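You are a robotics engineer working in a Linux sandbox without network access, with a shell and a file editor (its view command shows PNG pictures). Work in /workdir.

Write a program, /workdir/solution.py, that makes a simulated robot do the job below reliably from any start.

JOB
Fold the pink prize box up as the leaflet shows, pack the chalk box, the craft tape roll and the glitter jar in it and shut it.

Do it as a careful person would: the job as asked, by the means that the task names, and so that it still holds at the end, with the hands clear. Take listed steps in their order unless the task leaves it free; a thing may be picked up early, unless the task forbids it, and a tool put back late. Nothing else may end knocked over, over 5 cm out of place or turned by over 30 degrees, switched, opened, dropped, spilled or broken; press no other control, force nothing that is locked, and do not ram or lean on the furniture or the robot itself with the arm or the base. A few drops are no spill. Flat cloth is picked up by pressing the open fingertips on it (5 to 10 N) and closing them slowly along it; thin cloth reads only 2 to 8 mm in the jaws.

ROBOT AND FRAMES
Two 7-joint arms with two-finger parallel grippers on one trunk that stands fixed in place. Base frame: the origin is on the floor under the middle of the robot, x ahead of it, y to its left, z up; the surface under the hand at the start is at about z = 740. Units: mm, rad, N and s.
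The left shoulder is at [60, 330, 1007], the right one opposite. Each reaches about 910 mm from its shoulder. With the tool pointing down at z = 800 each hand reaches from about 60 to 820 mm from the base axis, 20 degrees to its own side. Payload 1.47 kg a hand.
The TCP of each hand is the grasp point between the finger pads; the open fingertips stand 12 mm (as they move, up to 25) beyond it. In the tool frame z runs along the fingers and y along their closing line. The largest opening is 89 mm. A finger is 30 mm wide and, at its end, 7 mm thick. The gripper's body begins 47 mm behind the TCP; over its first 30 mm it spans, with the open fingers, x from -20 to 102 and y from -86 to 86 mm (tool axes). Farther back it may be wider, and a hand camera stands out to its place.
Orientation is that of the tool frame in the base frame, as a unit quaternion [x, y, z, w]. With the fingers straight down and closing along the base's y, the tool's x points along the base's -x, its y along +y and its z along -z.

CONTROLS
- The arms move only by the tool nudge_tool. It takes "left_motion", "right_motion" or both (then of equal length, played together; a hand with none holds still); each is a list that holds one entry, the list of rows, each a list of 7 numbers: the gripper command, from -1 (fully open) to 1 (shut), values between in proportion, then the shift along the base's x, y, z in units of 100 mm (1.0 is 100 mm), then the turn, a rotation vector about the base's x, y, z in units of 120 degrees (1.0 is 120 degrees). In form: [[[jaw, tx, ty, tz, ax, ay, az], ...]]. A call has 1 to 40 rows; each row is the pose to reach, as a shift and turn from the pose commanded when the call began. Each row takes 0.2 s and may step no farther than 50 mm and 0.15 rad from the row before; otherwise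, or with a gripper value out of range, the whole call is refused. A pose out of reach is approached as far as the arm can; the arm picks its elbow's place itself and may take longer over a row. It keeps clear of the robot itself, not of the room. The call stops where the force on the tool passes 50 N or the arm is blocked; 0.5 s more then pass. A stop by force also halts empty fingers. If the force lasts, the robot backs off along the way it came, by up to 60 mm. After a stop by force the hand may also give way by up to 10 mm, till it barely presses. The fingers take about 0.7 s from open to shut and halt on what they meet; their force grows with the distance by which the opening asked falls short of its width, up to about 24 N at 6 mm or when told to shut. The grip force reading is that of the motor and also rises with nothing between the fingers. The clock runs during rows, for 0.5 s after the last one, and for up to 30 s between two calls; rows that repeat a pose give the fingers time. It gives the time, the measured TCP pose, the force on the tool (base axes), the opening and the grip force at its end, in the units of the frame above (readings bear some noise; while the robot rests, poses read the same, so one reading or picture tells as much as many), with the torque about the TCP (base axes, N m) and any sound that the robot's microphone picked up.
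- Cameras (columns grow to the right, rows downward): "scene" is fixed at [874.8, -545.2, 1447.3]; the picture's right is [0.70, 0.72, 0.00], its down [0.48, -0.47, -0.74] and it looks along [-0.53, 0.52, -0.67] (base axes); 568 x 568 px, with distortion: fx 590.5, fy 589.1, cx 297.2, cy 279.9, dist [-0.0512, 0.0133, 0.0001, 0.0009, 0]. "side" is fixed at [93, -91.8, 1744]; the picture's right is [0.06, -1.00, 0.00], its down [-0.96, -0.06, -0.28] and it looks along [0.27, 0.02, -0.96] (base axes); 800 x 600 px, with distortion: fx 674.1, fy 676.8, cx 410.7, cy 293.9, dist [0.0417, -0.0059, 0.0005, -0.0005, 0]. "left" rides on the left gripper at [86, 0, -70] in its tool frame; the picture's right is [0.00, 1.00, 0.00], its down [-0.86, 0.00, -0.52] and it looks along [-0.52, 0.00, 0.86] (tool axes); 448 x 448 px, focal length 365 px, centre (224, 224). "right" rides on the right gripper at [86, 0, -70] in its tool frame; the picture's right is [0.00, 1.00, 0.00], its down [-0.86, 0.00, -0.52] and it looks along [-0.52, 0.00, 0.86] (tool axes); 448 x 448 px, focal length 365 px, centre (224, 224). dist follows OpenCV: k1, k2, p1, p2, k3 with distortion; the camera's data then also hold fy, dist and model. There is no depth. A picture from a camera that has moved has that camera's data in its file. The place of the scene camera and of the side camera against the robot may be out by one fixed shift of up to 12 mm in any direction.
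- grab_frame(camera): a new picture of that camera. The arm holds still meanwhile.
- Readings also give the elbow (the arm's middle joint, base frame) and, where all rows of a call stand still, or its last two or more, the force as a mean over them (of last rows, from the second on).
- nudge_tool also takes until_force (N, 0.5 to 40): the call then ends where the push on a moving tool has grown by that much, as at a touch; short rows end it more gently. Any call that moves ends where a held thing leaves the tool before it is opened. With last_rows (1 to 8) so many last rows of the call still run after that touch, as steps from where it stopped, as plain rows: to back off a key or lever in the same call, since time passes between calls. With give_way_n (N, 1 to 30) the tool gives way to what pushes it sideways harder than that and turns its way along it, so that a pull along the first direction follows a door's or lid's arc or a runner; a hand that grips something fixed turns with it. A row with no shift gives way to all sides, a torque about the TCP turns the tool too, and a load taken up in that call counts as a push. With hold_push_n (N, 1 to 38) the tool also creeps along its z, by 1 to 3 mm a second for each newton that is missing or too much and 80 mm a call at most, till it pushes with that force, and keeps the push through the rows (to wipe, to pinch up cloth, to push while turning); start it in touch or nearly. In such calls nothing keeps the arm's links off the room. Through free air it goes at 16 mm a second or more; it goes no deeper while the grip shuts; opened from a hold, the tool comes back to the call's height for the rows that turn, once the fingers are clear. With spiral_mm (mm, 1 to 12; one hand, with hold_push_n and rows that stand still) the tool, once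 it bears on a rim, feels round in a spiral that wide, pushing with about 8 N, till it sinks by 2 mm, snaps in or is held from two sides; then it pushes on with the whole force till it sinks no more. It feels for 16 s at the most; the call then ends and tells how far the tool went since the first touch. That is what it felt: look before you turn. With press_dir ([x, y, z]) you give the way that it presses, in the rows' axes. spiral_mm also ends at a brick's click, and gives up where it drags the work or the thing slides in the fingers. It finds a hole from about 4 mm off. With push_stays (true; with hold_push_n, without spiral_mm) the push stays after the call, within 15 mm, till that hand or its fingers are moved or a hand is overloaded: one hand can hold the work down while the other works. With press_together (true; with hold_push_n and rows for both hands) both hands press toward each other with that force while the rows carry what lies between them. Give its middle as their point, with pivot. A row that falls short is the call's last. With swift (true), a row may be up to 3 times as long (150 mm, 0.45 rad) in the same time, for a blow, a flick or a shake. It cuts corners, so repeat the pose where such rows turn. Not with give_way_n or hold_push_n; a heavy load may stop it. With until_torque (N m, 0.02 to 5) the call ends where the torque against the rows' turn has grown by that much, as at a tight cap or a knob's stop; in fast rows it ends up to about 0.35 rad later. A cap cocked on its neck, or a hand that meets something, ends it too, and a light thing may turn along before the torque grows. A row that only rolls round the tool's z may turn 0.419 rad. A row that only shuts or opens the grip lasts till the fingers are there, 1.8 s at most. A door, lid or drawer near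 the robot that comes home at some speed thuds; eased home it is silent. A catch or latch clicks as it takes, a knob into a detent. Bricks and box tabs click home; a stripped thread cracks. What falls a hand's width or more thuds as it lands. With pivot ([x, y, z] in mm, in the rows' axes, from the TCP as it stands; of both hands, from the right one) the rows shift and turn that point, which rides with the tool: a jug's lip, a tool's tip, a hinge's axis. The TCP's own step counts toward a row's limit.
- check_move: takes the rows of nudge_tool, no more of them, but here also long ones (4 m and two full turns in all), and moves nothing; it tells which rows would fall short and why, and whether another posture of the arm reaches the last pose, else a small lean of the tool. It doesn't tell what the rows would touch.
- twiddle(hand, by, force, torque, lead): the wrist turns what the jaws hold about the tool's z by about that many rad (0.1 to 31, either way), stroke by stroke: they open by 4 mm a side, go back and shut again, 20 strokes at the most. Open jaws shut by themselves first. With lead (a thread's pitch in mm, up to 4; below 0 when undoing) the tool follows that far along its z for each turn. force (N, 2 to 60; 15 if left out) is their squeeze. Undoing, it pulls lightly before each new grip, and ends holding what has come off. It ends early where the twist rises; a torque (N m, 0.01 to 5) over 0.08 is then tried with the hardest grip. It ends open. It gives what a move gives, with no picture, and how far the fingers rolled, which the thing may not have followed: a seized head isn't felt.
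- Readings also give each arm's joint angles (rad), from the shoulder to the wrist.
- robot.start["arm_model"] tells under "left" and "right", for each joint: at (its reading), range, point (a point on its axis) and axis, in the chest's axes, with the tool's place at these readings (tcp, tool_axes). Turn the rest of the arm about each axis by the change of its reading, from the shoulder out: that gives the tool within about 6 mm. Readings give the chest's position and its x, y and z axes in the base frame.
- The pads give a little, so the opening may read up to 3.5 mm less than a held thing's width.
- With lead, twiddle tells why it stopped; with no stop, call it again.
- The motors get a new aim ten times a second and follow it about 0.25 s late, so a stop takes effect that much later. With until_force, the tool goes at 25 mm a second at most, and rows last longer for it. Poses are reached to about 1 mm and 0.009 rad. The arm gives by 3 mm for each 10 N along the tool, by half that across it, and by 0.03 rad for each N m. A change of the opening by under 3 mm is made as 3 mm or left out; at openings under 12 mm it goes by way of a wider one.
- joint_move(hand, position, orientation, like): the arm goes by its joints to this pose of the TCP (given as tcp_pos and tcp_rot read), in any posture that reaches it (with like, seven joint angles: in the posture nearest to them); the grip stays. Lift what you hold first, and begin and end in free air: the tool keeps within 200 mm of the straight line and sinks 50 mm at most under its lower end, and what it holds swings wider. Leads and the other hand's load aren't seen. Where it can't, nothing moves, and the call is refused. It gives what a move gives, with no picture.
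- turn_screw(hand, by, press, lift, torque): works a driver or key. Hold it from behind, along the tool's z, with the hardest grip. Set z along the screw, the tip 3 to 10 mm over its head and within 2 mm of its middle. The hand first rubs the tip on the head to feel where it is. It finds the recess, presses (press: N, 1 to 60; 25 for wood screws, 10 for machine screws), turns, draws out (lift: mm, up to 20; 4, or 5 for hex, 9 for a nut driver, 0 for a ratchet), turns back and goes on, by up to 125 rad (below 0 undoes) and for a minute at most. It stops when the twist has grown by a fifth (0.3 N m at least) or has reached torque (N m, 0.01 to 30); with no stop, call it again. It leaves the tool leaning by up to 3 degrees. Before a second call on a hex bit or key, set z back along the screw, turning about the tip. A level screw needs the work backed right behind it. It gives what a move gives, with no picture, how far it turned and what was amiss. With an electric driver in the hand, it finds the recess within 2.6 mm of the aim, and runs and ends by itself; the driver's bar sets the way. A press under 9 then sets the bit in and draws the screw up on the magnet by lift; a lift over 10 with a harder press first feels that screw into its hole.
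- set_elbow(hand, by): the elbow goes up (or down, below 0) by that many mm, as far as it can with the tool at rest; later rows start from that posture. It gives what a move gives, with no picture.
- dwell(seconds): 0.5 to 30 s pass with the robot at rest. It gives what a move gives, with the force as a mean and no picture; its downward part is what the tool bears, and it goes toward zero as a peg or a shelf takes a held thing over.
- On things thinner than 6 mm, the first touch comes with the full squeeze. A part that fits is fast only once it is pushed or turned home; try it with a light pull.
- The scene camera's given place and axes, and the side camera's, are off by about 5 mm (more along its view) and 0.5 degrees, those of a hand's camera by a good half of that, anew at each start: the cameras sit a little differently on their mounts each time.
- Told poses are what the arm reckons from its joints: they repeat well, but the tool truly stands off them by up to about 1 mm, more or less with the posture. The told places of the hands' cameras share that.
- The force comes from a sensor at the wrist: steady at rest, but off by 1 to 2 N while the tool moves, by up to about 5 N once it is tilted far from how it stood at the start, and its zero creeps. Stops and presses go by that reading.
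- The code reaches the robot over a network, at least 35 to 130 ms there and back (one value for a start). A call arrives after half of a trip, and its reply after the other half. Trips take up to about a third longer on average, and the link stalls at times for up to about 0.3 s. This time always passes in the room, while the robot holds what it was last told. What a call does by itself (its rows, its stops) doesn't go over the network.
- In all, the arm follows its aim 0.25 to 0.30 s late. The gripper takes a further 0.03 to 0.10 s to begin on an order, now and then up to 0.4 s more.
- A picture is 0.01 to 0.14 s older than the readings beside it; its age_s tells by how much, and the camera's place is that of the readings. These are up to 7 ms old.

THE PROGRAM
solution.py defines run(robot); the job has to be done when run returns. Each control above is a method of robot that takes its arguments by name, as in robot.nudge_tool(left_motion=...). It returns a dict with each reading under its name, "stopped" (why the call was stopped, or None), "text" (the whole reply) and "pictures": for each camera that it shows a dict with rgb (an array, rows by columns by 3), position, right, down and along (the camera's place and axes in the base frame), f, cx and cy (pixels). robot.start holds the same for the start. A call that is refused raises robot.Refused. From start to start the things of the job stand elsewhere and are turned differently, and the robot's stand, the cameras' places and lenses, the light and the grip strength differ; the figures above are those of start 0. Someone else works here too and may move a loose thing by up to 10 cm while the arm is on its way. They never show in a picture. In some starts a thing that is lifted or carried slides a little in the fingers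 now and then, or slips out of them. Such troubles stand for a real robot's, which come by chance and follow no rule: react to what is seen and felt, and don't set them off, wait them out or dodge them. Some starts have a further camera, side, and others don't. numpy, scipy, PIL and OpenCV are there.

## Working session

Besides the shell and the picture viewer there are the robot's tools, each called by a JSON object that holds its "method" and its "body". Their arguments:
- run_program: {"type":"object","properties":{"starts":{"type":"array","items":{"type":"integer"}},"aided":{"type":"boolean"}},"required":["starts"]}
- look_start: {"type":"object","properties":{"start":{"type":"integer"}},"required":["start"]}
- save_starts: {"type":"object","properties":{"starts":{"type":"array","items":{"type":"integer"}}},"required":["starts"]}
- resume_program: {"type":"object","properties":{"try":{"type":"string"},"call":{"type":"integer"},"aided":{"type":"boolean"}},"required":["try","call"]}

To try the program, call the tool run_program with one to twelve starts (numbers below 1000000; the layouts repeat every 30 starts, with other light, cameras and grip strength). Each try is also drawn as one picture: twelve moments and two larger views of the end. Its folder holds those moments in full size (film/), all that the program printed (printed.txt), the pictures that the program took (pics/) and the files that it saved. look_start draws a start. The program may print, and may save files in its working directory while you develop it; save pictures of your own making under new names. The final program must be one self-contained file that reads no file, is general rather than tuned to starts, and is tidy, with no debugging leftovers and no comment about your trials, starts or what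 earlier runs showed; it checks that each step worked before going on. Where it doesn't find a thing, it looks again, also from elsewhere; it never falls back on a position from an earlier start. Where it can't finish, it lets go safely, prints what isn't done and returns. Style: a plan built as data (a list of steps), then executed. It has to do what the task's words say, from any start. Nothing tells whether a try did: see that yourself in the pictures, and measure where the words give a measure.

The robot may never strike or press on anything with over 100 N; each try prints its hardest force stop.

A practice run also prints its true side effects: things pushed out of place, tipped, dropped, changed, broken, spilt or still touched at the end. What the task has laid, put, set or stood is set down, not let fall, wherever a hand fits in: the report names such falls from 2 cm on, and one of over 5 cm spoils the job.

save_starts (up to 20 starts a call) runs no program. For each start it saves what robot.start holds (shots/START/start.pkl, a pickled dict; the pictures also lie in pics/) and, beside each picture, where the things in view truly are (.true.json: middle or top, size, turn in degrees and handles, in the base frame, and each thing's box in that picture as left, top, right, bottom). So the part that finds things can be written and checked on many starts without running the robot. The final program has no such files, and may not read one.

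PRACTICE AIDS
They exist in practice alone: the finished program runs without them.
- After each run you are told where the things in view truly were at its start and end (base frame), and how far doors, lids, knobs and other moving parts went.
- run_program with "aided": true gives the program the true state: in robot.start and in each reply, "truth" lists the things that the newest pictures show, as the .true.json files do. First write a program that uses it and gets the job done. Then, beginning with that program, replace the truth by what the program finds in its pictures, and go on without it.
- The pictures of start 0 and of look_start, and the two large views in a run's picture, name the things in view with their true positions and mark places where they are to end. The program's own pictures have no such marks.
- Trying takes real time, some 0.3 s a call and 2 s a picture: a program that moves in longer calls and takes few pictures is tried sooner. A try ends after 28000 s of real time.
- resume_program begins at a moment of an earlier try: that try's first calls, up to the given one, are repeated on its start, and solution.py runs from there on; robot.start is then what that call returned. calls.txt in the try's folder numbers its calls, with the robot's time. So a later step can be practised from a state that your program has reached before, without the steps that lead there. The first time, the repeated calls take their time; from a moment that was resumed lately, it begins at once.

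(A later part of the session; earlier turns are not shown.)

View /workdir/dev/m1.png

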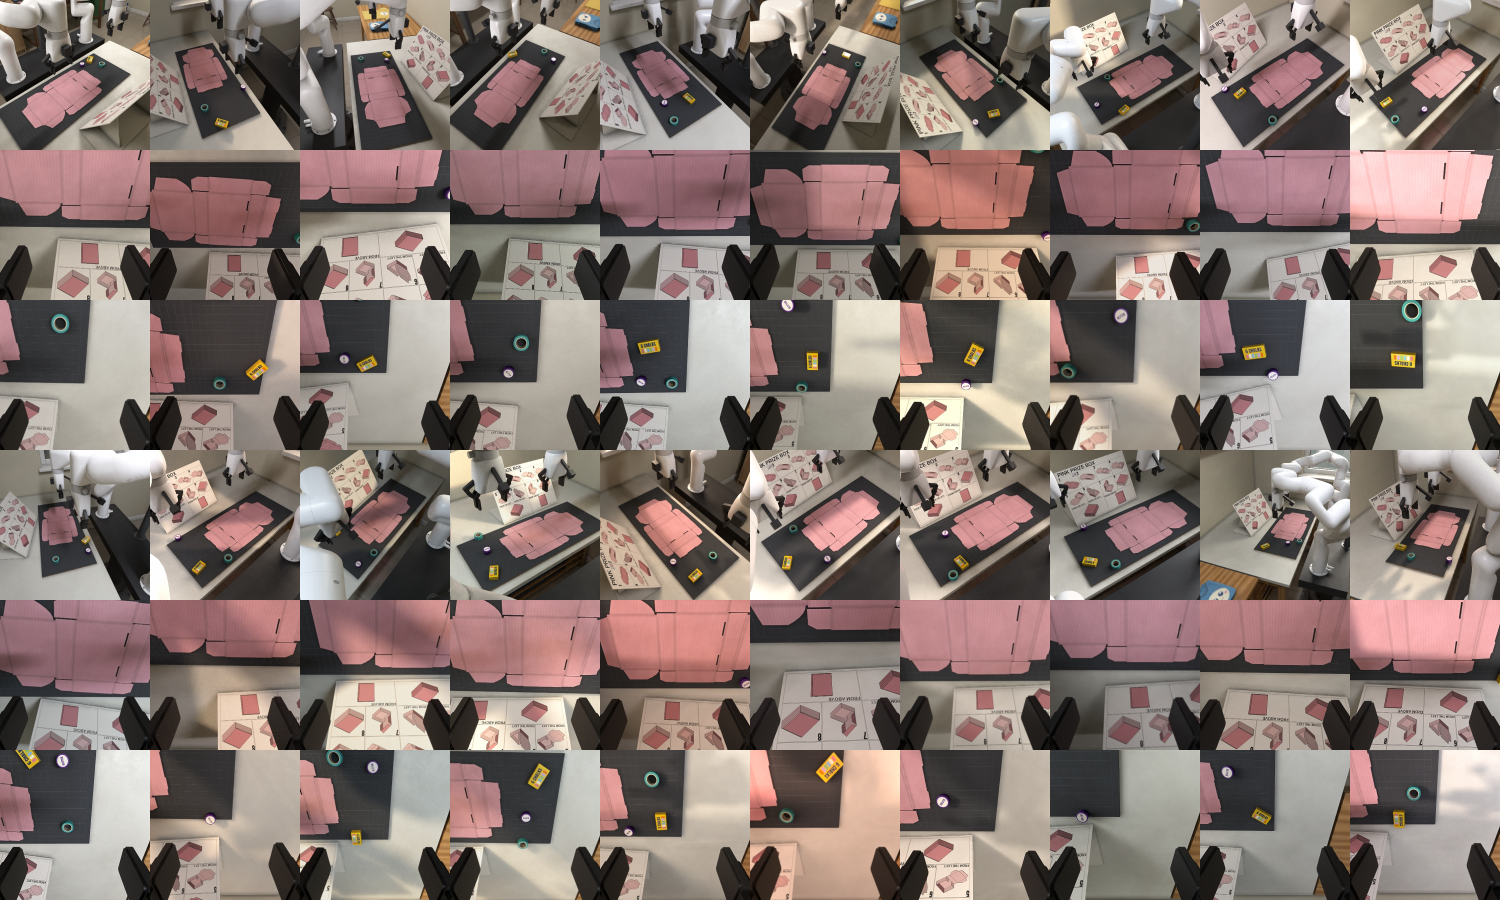

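```bash
cd /workdir; ls; ls dev; cat dev/lib0.py
```

```text
dev
pics
runs
shots
solution.py
start0
e1.py
e10.py
e11.py
e12.py
e13.py
e14.py
e15.py
e16.py
e17.py
e18.py
e19.py
e2.py
e20.py
e3.py
e4.py
e5.py
e6.py
e7.py
e8.py
e9.py
lib0.py
m1.png
m2.png
mont.py
rect.py
summ.py
zoom.py
import numpy as np, cv2, pickle
from scipy.spatial.transform import Rotation as Rot

DOWN = Rot.from_quat([0, 1, 0, 0])
def rz(d): return Rot.from_euler('z', d, degrees=True)
def ry(d): return Rot.from_euler('y', d, degrees=True)
def rx(d): return Rot.from_euler('x', d, degrees=True)
def sind(a): return np.sin(np.radians(a))
def cosd(a): return np.cos(np.radians(a))
def jaw_of(w): return float(np.clip(1 - 2 * w / 89.0, -1, 1))
def tipz(w): return 25 + np.sqrt(55 ** 2 - (w / 2 - 8.8) ** 2) - 54.3
def ori(cam, lean_az=0, lean=0):
    return Rot.from_rotvec(np.radians(lean) * np.array([-sind(lean_az), cosd(lean_az), 0])) * rz(cam - 180) * DOWN
STD = ('stops so far', 't:', 'left_', 'right_', 'chest', 'left joints', 'right joints')
SH = {'back wall': 'B', 'left back ear': 'bL', 'right back ear': 'bR', 'left side': 'SL', 'right side': 'SR', 'lid': 'lid', 'left lid wing': 'wL', 'right lid wing': 'wR', 'front wall': 'F', 'lid flap': 'flap', 'wall top': 'T', 'inner wall': 'I', 'left front ear': 'fL', 'right front ear': 'fR'}
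STILL = (None, None, None)
OTHER = {'left': 'right', 'right': 'left'}
_log = open('log.txt', 'w')
def print(*a):
    _log.write(' '.join(str(x) for x in a) + '\n'); _log.flush()
def fmt(v, k=0): return '(' + ','.join(f'{x:.{k}f}' for x in v) + ')'

class Abort(Exception): pass

class Bot:
    def __init__(s, robot):
        s.r = robot
        s.last = robot.start
        s.n = 0
        s.calls = 0
        s.T = {}
        s.shown = {}
        s.loose = {'left': False, 'right': False}
        s.off = {'left': (0, 0, 25), 'right': (0, 0, 25)}
        s.cmd = {h: [np.array(robot.start[h + '_tcp_pos'], float), Rot.from_quat(robot.start[h + '_tcp_rot']), robot.start[h + '_gripper_width']] for h in ('left', 'right')}
        s.note(robot.start)
        s.c = np.zeros(3); s.Y = rz(0)
    def note(s, res):
        tr = res.get('truth') or []
        s.now = tr
        for t in tr: s.T[t['name']] = t
    def frame(s):
        t = s.T['pink prize box']
        s.c = np.array([t['centre'][0], t['centre'][1], 748.0])
        a = [x for x in s.now if x['name'] in ('pink prize box front wall', 'pink prize box back wall')]
        s.Y = rz((t['yaw'] + 360) % 360 - 180)
    def state(s, full=False):
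        o = {}
        for t in s.now:
            n = t['name'].replace('pink prize box ', '')
            if 'now' in t: o[SH.get(n, n)] = f"{t['now'] + 0.01:.0f}".replace('-0', '0')
            elif t['name'] == 'pink prize box': o['~box'] = "%d,%d,%d,y%d,t%d" % (*t['centre'], t['yaw'], t['tilt'])
        out = ' '.join(f'{k}={v}' for k, v in sorted(o.items()) if (v != '0' if full else v != s.shown.get(k, '0')))
        s.shown.update(o)
        return out
    def W(s, p): return s.c + s.Y.apply(p)
    def B(s, p): return s.Y.inv().apply(np.array(p) - s.c)
    def at(s, p, R, w=0, y=0, x=0):
        Q = s.Y * R
        s._off = off = np.array([x, y * w / 2, tipz(w)])
        return (s.W(p) - Q.apply(off), Q, w)
    def pos(s, h): return np.array(s.last[h + '_tcp_pos'], float)
    def rot(s, h): return Rot.from_quat(s.last[h + '_tcp_rot'])
    def force(s, h): return s.Y.inv().apply(s.last[h + '_contact_force'])
    def tip(s, h, y=0):
        w = s.cmd[h][2]
        return s.B(s.pos(h) + s.rot(h).apply([0, y * w / 2, tipz(w)]))
    def rows(s, h, way, step=40, turn=0.13):
        p, R, w = s.cmd[h]
        out = []
        for q, Q, v in way:
            q = p if q is None else np.array(q, float)
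            Q = R if Q is None else Q
            v = w if v is None else v
            d = (Q * R.inv()).as_rotvec()
            n = max(1, int(np.ceil(max(np.linalg.norm(q - p) / step, np.linalg.norm(d) / turn))))
            for i in range(1, n + 1):
                t = i / n
                out.append((p + (q - p) * t, Rot.from_rotvec(d * t) * R, w + (v - w) * t))
            p, R, w = q, Q, v
        return out
    def sync(s, h):
        s.cmd[h][0], s.cmd[h][1] = s.pos(h), s.rot(h)
        s.loose[h] = False
    def go(s, left=None, right=None, step=40, turn=0.13, quiet=False, tag='', y=0, sync=False, **kw):
        plan = {h: s.rows(h, w, step, turn) for h, w in (('left', left), ('right', right)) if w}
        n = max(len(v) for v in plan.values())
        for h in plan: plan[h] += [plan[h][-1]] * (n - len(plan[h]))
        a = 0
        while a < n:
            args = {}
            for h, rows in plan.items():
                p0, R0, _ = s.cmd[h]
                args[h + '_motion'] = [[[jaw_of(w), *((p - p0) / 100).tolist(), *((R * R0.inv()).as_rotvec() / np.radians(120)).tolist()] for p, R, w in rows[a:a + 40]]]
            res = s.r.nudge_tool(**args, **kw)
            s.calls += 1
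            s.last = res
            s.note(res)
            extra = [l for l in res['text'].split('\n') if not l.startswith(STD) and 'as much as was asked' not in l]
            for h, rows in plan.items():
                s.cmd[h] = list(rows[a:a + 40][-1])
                err = np.linalg.norm(s.pos(h) - s.cmd[h][0])
                free = np.linalg.norm(s.force(h)) < 2.5
                if res['stopped'] or kw.get('hold_push_n') or kw.get('give_way_n'):
                    s.sync(h); s.loose[h] = True
                elif free and (err > 2.0 or s.loose[h] and err > 1.2): s.sync(h)
                elif free: s.loose[h] = False
                if not quiet or extra:
                    print(f"#{s.calls} {tag} {h[0]} {fmt(s.tip(h, y), 1)} e{err:.1f} F{fmt(s.force(h), 1)} w{res[h+'_gripper_width']:.0f} | {s.state()}", *[e[:(70 if "held thing" in e else 330)] for e in extra])
            if res['stopped'] and 'passed its limit' in res['text']: raise Abort()
            if res['stopped'] and 'held thing left' in res['text']:
                d = sum(np.array([np.linalg.norm(p - s.cmd[h][0]) / 50 + (R * s.cmd[h][1].inv()).magnitude() / 0.15 for p, R, w in rows[a:a + 40]]) for h, rows in plan.items())
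                a += int(np.argmin(d))
                continue
            if res['stopped']: break
            a += 40
        if sync:
            for h in plan: s.sync(h)
        return res
    def one(s, h, way, **kw): return s.go(**{h: way}, **kw)
    def snap(s, cam, name=None):
        res = s.r.grab_frame(camera=cam)
        s.calls += 1
        s.note(res)
        pic = res['pictures'][cam]
        s.n += 1
        if not hasattr(s, 'calls0'): s.calls0 = 0
        name = f'{s.n:02d}{name or ""}'
        cv2.imwrite(f'v_{name}_{cam}.png', pic['rgb'][:, :, ::-1])
        pickle.dump({'pic': pic, 'truth': res.get('truth'), 'res': {k: v for k, v in s.last.items() if k != 'pictures'}}, open(f'v_{name}_{cam}.pkl', 'wb'))
        print(f'#{s.calls} snap', name, cam, s.state(True))
        return res

def hold(b, h, u, v, R, w=0, f=28, hgt=12):
    b.one(h, [b.at((u, v, hgt + 4), R, w)], quiet=True)
    b.one(h, [b.at((u, v, -10), R, w)], step=3, until_force=5, quiet=True)
    b.one(h, [STILL] * 5, hold_push_n=f, press_dir=[0, 0, -1], push_stays=True, tag='hold')

def side_of(R, az):
    return 1 if R.apply([0, 1, 0]) @ [cosd(az), sind(az), 0] > 0 else -1


def pry(b, h, edge, out, cam, r, top, F=13, w=70, lean=4):
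    R = ori(cam, out, lean); y = side_of(R, out)
    e = np.array([*edge, 0.0]); n = -np.array([cosd(out), sind(out), 0])
    def P(s, z): return b.at(e + s * n + [0, 0, z], R, w, y)
    b.one(h, [P(-8, 70)], quiet=True)
    b.one(h, [P(-8, 6)], quiet=True)
    b.one(h, [P(-8, -6)], step=2, until_force=3, quiet=True)
    z = b.tip(h, y)[2] + 0.2
    N = b.Y.apply(n)
    b.one(h, [P(-1, z)], quiet=True)
    b.one(h, [STILL] * 4, hold_push_n=F, press_dir=N.tolist(), tag='edge', y=y)
    p0 = b.cmd[h][0]
    way = [(p0 + r * ((1 - cosd(a)) * N + [0, 0, sind(a)]), None, None) for a in np.linspace(0, top, 6)[1:]]
    b.one(h, way, step=2, hold_push_n=F, press_dir=N.tolist(), tag='pry', y=y)
    return N, y

def lift(b, h, dz=60):
    for k in range(3):
        res = b.one(h, [(b.cmd[h][0] + [0, 0, dz], None, None)], quiet=True, sync=True)
        if not res['stopped']: return

def repry(b, h, hinge, out, cam, r, a0, top, F=8, w=70, lean=8, z=3):
    R = ori(cam, out, lean); y = side_of(R, out)
    n = -np.array([cosd(out), sind(out), 0]); e = np.array([*hinge, 0.0])
    def P(s, z): return b.at(e - s * n + [0, 0, z], R, w, y)
    t = b.tip(h, y)
    b.one(h, [P(r + 14, t[2])], quiet=True, sync=True)
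    b.one(h, [P(r + 10, z), P(r * cosd(a0) + 3, z)], tag='under', y=y)
    N = b.Y.apply(n)
    b.one(h, [STILL] * 3, hold_push_n=F, press_dir=N.tolist(), tag='edge', y=y)
    p0 = b.cmd[h][0]
    way = [(p0 + r * ((cosd(a0) - cosd(a)) * N + [0, 0, sind(a) - sind(a0)]), None, None) for a in np.linspace(a0, top, 5)[1:]]
    b.one(h, way, step=3, hold_push_n=F, press_dir=N.tolist(), tag='pry2', y=y)

def run(robot):
    b = Bot(robot); b.frame()
    try: main(b)
    except Abort:
        b.snap('scene')

def wait(b, t):
    while t > 0:
        b.last = b.r.dwell(seconds=min(t, 30)); b.calls += 1; t -= 30
        b.note(b.last)

def fold_ear(b, h, su, sv, cam0, top=142, t=0):
    b.frame()
    hinge = np.array([su * 86.5, sv * 68.5])
    turn = su * sv
    def P(a, z=22, w=6, du=0):
        d = np.array([-su * sind(a), sv * cosd(a)])
        return b.at((*(hinge + 38 * d + [su * du, 0]), z), ori(cam0 + turn * a), w)
    b.one(h, [P(0, 75, 50, 8)], quiet=True)
    b.one(h, [P(0, 22, 50, 8), P(0, 22, 30, 4)] + [P(0)] * 3, tag='fork')
    b.one(h, [P(a) for a in np.linspace(0, top, 21)[1:]], tag=top)
    wait(b, t)
    b.one(h, [P(a) for a in np.linspace(top, 85, 9)[1:]], tag=85)
    b.one(h, [P(85, 22, 25), P(85, 75, 25)], tag='off')

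def pitched(b, pose, a, v0):
    p, R, w = pose
    Q = b.Y * rx(a) * b.Y.inv(); o = b.W((0, v0, 0))
    return (o + Q.apply(p - o), Q * R, w)
```

```bash
cd /workdir; for f in e9 e10 e11 e12; do echo "#### $f"; cat dev/$f.py; done
```

```text
#### e9

def raise_side(b, sg, v0=10):
    out = 0 if sg > 0 else 180
    N, y = pry(b, 'right', (sg * 134.5, v0), out, -90, 47, 42)
    repry(b, 'right', (sg * 86.5, v0), out, -90, 47.5, 17, 46)
    b.one('right', [(b.cmd['right'][0] + 10 * N + [0, 0, 7], None, None), (b.cmd['right'][0] + 18 * N + [0, 0, 11], None, None)], step=4, tag='in', y=y, sync=True)
    b.frame()
    def P(u, z, w=36, lean=4):
        R = ori(-90, out, lean)
        return b.at((sg * u, v0 - 15, z), R, w, side_of(R, out))
    def A(a, r=38): return P(86.5 + r * cosd(a) + 1.5 * sind(a), 1.5 + r * sind(a) - 1.5 * cosd(a))
    b.one('right', [A(90, 36), A(105), A(120), A(135, 39)], step=5, tag='135', y=y)
    for a, r in ((142, 39), (148, 38), (153, 37), (158, 36), (162, 35)):
        b.one('right', [A(a, r)], step=3, tag=a, y=y)
        if b.T['pink prize box ' + ('left' if sg > 0 else 'right') + ' side']['now'] >= 149: break
    wait(b, 10)
    print('   ', b.state(True), fmt(b.force('right'), 1))
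    b.one('right', [A(a) for a in (140, 120, 100, 80)], step=8, tag='back', y=y)
    b.one('right', [P(100, 75)], tag='up', y=y)

def chain(F, TI, s=28):
    d = lambda a: np.array([cosd(a), sind(a)])
    return np.array([72, 1.5]) + 48 * d(F) + 6 * d(F + TI / 2) + s * d(F + TI) + 1.5 * d(F + TI - 90)

def front(b):
    N, y = pry(b, 'left', (0, 171.5), 90, 0, 97, 14, F=8)
    p0 = b.cmd['left'][0] - 3 * N
    def arc(a, r=94): return (p0 + (97 * cosd(14) - r * cosd(a)) * N + [0, 0, r * sind(a) - 97 * sind(14)], None, None)
    b.one('left', [arc(a) for a in np.linspace(20, 72, 8)], step=6, tag=72, y=y)
    wait(b, 5)
    b.one('left', [(b.cmd['left'][0] - 60 * N + [0, 0, -10], None, None), (b.cmd['left'][0] - 80 * N + [0, 0, 30], None, None)], tag='off', y=y, sync=True)
    b.snap('scene'); b.frame()
    def P(c, lean, w=0):
        R = ori(0, 90, lean)
        return b.at((0, c[0] + 3, c[1]), R, w, -side_of(R, 90))
    b.one('left', [P((180, 80), 45), P((170, 32), 45)], tag='behind')
    for F, TI, lean in ((30, 0, 45), (45, 10, 40), (60, 25, 30), (80, 40, 15), (91, 55, 5), (91, 75, 5), (91, 95, 5)):
        b.one('left', [P(chain(F, TI, 30), lean)], step=6, tag=(F, TI))
    b.one('left', [P(chain(91, 95), 10, 45)], step=6, tag='open', y=-y)
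    for F, TI, lean in ((91, 110, 10), (91, 125, 8), (90, 140, 5), (90, 155, 0), (90, 168, 0)):
        c = chain(F, TI)
        b.one('left', [P(c - [3, 0], lean, 75 - c[0])], step=5, tag=(F, TI), y=-y)
    b.snap('scene')
    b.one('left', [b.at((0, 69, 22), ori(0), 12)] + [b.at((0, 69, 22), ori(0), 0)] * 4, tag='pinch')
    wait(b, 2)
    b.one('left', [b.at((0, 69, 22), ori(0), 30)] * 3, tag='open')
    b.one('left', [b.at((0, 69, 100), ori(0), 30)], tag='up')
    b.snap('left')
    b.snap('scene')

def main(b):
    b.go(left=[((420, 250, 1050), ori(-90), 0), (None, ori(0), 0), (None, ori(80), 0)], right=[((330, -330, 1050), ori(90), 70), (None, ori(0), 70), (None, ori(-90), 70)], quiet=True)
    L = ori(90, 90, 25)
    b.go(left=[b.at((0, 45, 150), L, 0)], quiet=True)
    hold(b, 'left', 0, 45, L, 0)
    b.snap('scene')
    raise_side(b, -1)
    b.frame()
    raise_side(b, 1)
    lift(b, 'left', 70)
    b.go(left=[b.at((0, 105, 90), L, 50)], right=[b.at((86, -104, 120), ori(0), 40), b.at((86, -104, 120), ori(90), 40)], quiet=True)
    hold(b, 'left', 0, 105, L, 50)
    b.snap('side')
    fold_ear(b, 'right', 1, -1, 90, 136, 5)
    b.one('right', [b.at((-86, -104, 120), ori(0), 40), b.at((-86, -104, 120), ori(-90), 40)], quiet=True)
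    b.snap('side')
    fold_ear(b, 'right', -1, -1, -90, 136, 5)
    Rr = ori(-90, -90, 25)
    b.one('right', [b.at((0, -160, 110), Rr, 50)], quiet=True)
    lift(b, 'left', 80)
    b.go(left=[b.at((86, 104, 110), ori(0), 50), b.at((86, 104, 110), ori(-90), 50)], right=[b.at((0, -130, 90), Rr, 50)], quiet=True)
    hold(b, 'right', 0, -130, Rr, 50)
    b.snap('scene')
    fold_ear(b, 'left', 1, 1, -90, 136, 5)
    b.one('left', [b.at((-86, 104, 110), ori(90), 50)], quiet=True)
    fold_ear(b, 'left', -1, 1, 90, 136, 5)
    lift(b, 'right', 80)
    b.frame()
    b.go(left=[b.at((0, 150, 100), ori(0), 70)], right=[b.at((0, -35, 90), Rr, 0)], quiet=True)
    hold(b, 'right', 0, -35, Rr, 0)
    b.snap('scene'); b.frame()
    front(b)
#### e10

def chain(F, TI, s=28):
    d = lambda a: np.array([cosd(a), sind(a)])
    return np.array([72, 1.5]) + 48 * d(F) + 6 * d(F + TI / 2) + s * d(F + TI) + 1.5 * d(F + TI - 90)

def pitched(b, pose, a, v0):
    p, R, w = pose
    Q = b.Y * rx(a) * b.Y.inv(); o = b.W((0, v0, 0))
    return (o + Q.apply(p - o), Q * R, w)

def main(b):
    lift(b, 'right', 80)
    b.snap('scene'); b.frame()
    Rr = ori(-90, -90, 25)
    def S(su, z, w): return b.at((su * 86.5, -28 - (z - 24) * 0.47, z), Rr, w)
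    b.go(left=[b.at((0, 190, 140), ori(0), 50)], right=[S(1, 85, 36)], quiet=True)
    b.one('right', [S(1, 24, 36), S(1, 24, 12)] + [S(1, 24, 0)] * 3, tag='square')
    b.one('right', [S(1, 24, 30)] * 2 + [S(1, 85, 36), S(-1, 85, 36)], tag='off')
    b.frame()
    b.one('right', [S(-1, 24, 36), S(-1, 24, 12)] + [S(-1, 24, 0)] * 3, tag='pinch')
    G = S(-1, 24, 0)
    b.one('right', [pitched(b, G, a, -72) for a in (3, 6, 9, 12, 14)], tag='tilt')
    b.snap('scene')
    def K(v, z, lean, w): return b.at((0, v, z), ori(0, 90, lean), w)
    def A(a, w=8, r=72): return K(72 + r * cosd(a), 1.5 + r * sind(a), 90 - a, w)
    b.one('left', [K(187, 103, 45, 50)], quiet=True)
    b.one('left', [K(137, 53, 45, 50)], step=15, tag='under')
    t = np.linspace(0, 1, 7)[1:]
    b.go(left=[K(137 - 14 * k, 53, 45, 50 - 42 * k) for k in t], right=[pitched(b, G, 14 * (1 - k), -72) for k in t], tag='level')
    b.one('left', [A(a) for a in range(50, 91, 5)], tag='90')
    b.one('left', [K(66, 73, -4, 8)], tag='94')
    wait(b, 8)
    b.snap('scene')
    b.one('left', [A(a) for a in range(90, 54, -5)] + [A(55, 30)] * 2 + [A(55, 30, 130)], tag='off')
    def P(c, lean, w=0):
        R = ori(0, 90, lean)
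        return b.at((0, c[0] + 3, c[1]), R, w, -side_of(R, 90))
    b.one('left', [P((175, 90), 40), P((150, 55), 40)], tag='behind')
    for F, TI, lean in ((50, 5, 40), (65, 25, 30), (80, 40, 15), (91, 55, 8), (91, 75, 8), (91, 90, 8)):
        b.one('left', [P(chain(F, TI, 30), lean)], step=6, tag=(F, TI))
    c = chain(91, 90) - [3, 0]
    b.one('left', [P(c, 0), P(c, 0, 42), P(c, 8, 42)], step=6, tag='open', y=-1)
    for F, TI, lean in ((91, 110, 8), (91, 125, 6), (90, 140, 4), (90, 155, 0), (90, 168, 0)):
        c = chain(F, TI)
        b.one('left', [P(c - [3, 0], lean, 75 - c[0])], step=5, tag=(F, TI), y=-1)
        if np.linalg.norm(b.force('left')) > 25: break
    b.snap('scene')
    b.one('left', [b.at((0, 69, 22), ori(0), 12)] + [b.at((0, 69, 22), ori(0), 0)] * 4, tag='pinch')
    wait(b, 2)
    b.one('left', [b.at((0, 69, 22), ori(0), 30)] * 3, tag='open')
    b.one('left', [b.at((0, 69, 100), ori(0), 30)], tag='up')
    b.snap('left')
    b.snap('scene')
#### e11

def main(b):
    b.snap('scene'); b.frame()
    def Q(vi, z, vo=75): return b.at((0, (vi + vo) / 2, z), ori(0), vo - vi)
    b.one('left', [Q(43, 32)], step=5, tag='ease', sync=True)
    b.one('left', [Q(44, 13)], step=4, tag='down')
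    b.one('left', [Q(50, 11)], step=4, tag='in')
    b.one('left', [Q(56, 9)], step=4, tag='in')
    b.one('left', [Q(62, 9)] * 2, step=4, tag='in')
    b.one('left', [b.at((0, 68.5, 9), ori(0), 0)] * 4, tag='pinch')
    print(b.last['left_grip_force'])
    b.one('left', [b.at((0, 68.5, 15), ori(0), 0)] * 3, tag='pull')
    wait(b, 2)
    b.snap('scene')
    b.one('left', [b.at((0, 68, 15), ori(0), 30)] * 3, tag='open')
    b.one('left', [b.at((0, 69, 100), ori(0), 30)], tag='up')
    b.snap('left')
    b.snap('scene')
#### e12

def main(b):
    b.snap('scene'); b.frame()
    b.one('left', [b.at((0, 68, 75), ori(0), 0), b.at((0, 68, 60), ori(0), 0)], quiet=True)
    for f in (5, 10, 10):
        r = b.one('left', [(b.cmd['left'][0] + [0, 0, -16], None, None)], step=2, until_force=f, tag=f)
        b.one('left', [STILL] * 5, hold_push_n=f + 8, press_dir=[0, 0, -1], tag='press')
    b.one('left', [STILL] * 10, hold_push_n=30, press_dir=[0, 0, -1], tag='press')
    print(b.last['text'])
    print(list(b.last.keys()))
    lift(b, 'left', 50)
    b.one('right', [(None, None, 36)] * 3, tag='open')
    lift(b, 'right', 80)
    b.one('right', [b.at((0, -200, 160), ori(-90), 50)], tag='away')
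    b.one('left', [b.at((0, -10, 110), ori(-90), 89)], tag='look')
    b.snap('left')
    b.snap('scene')
```

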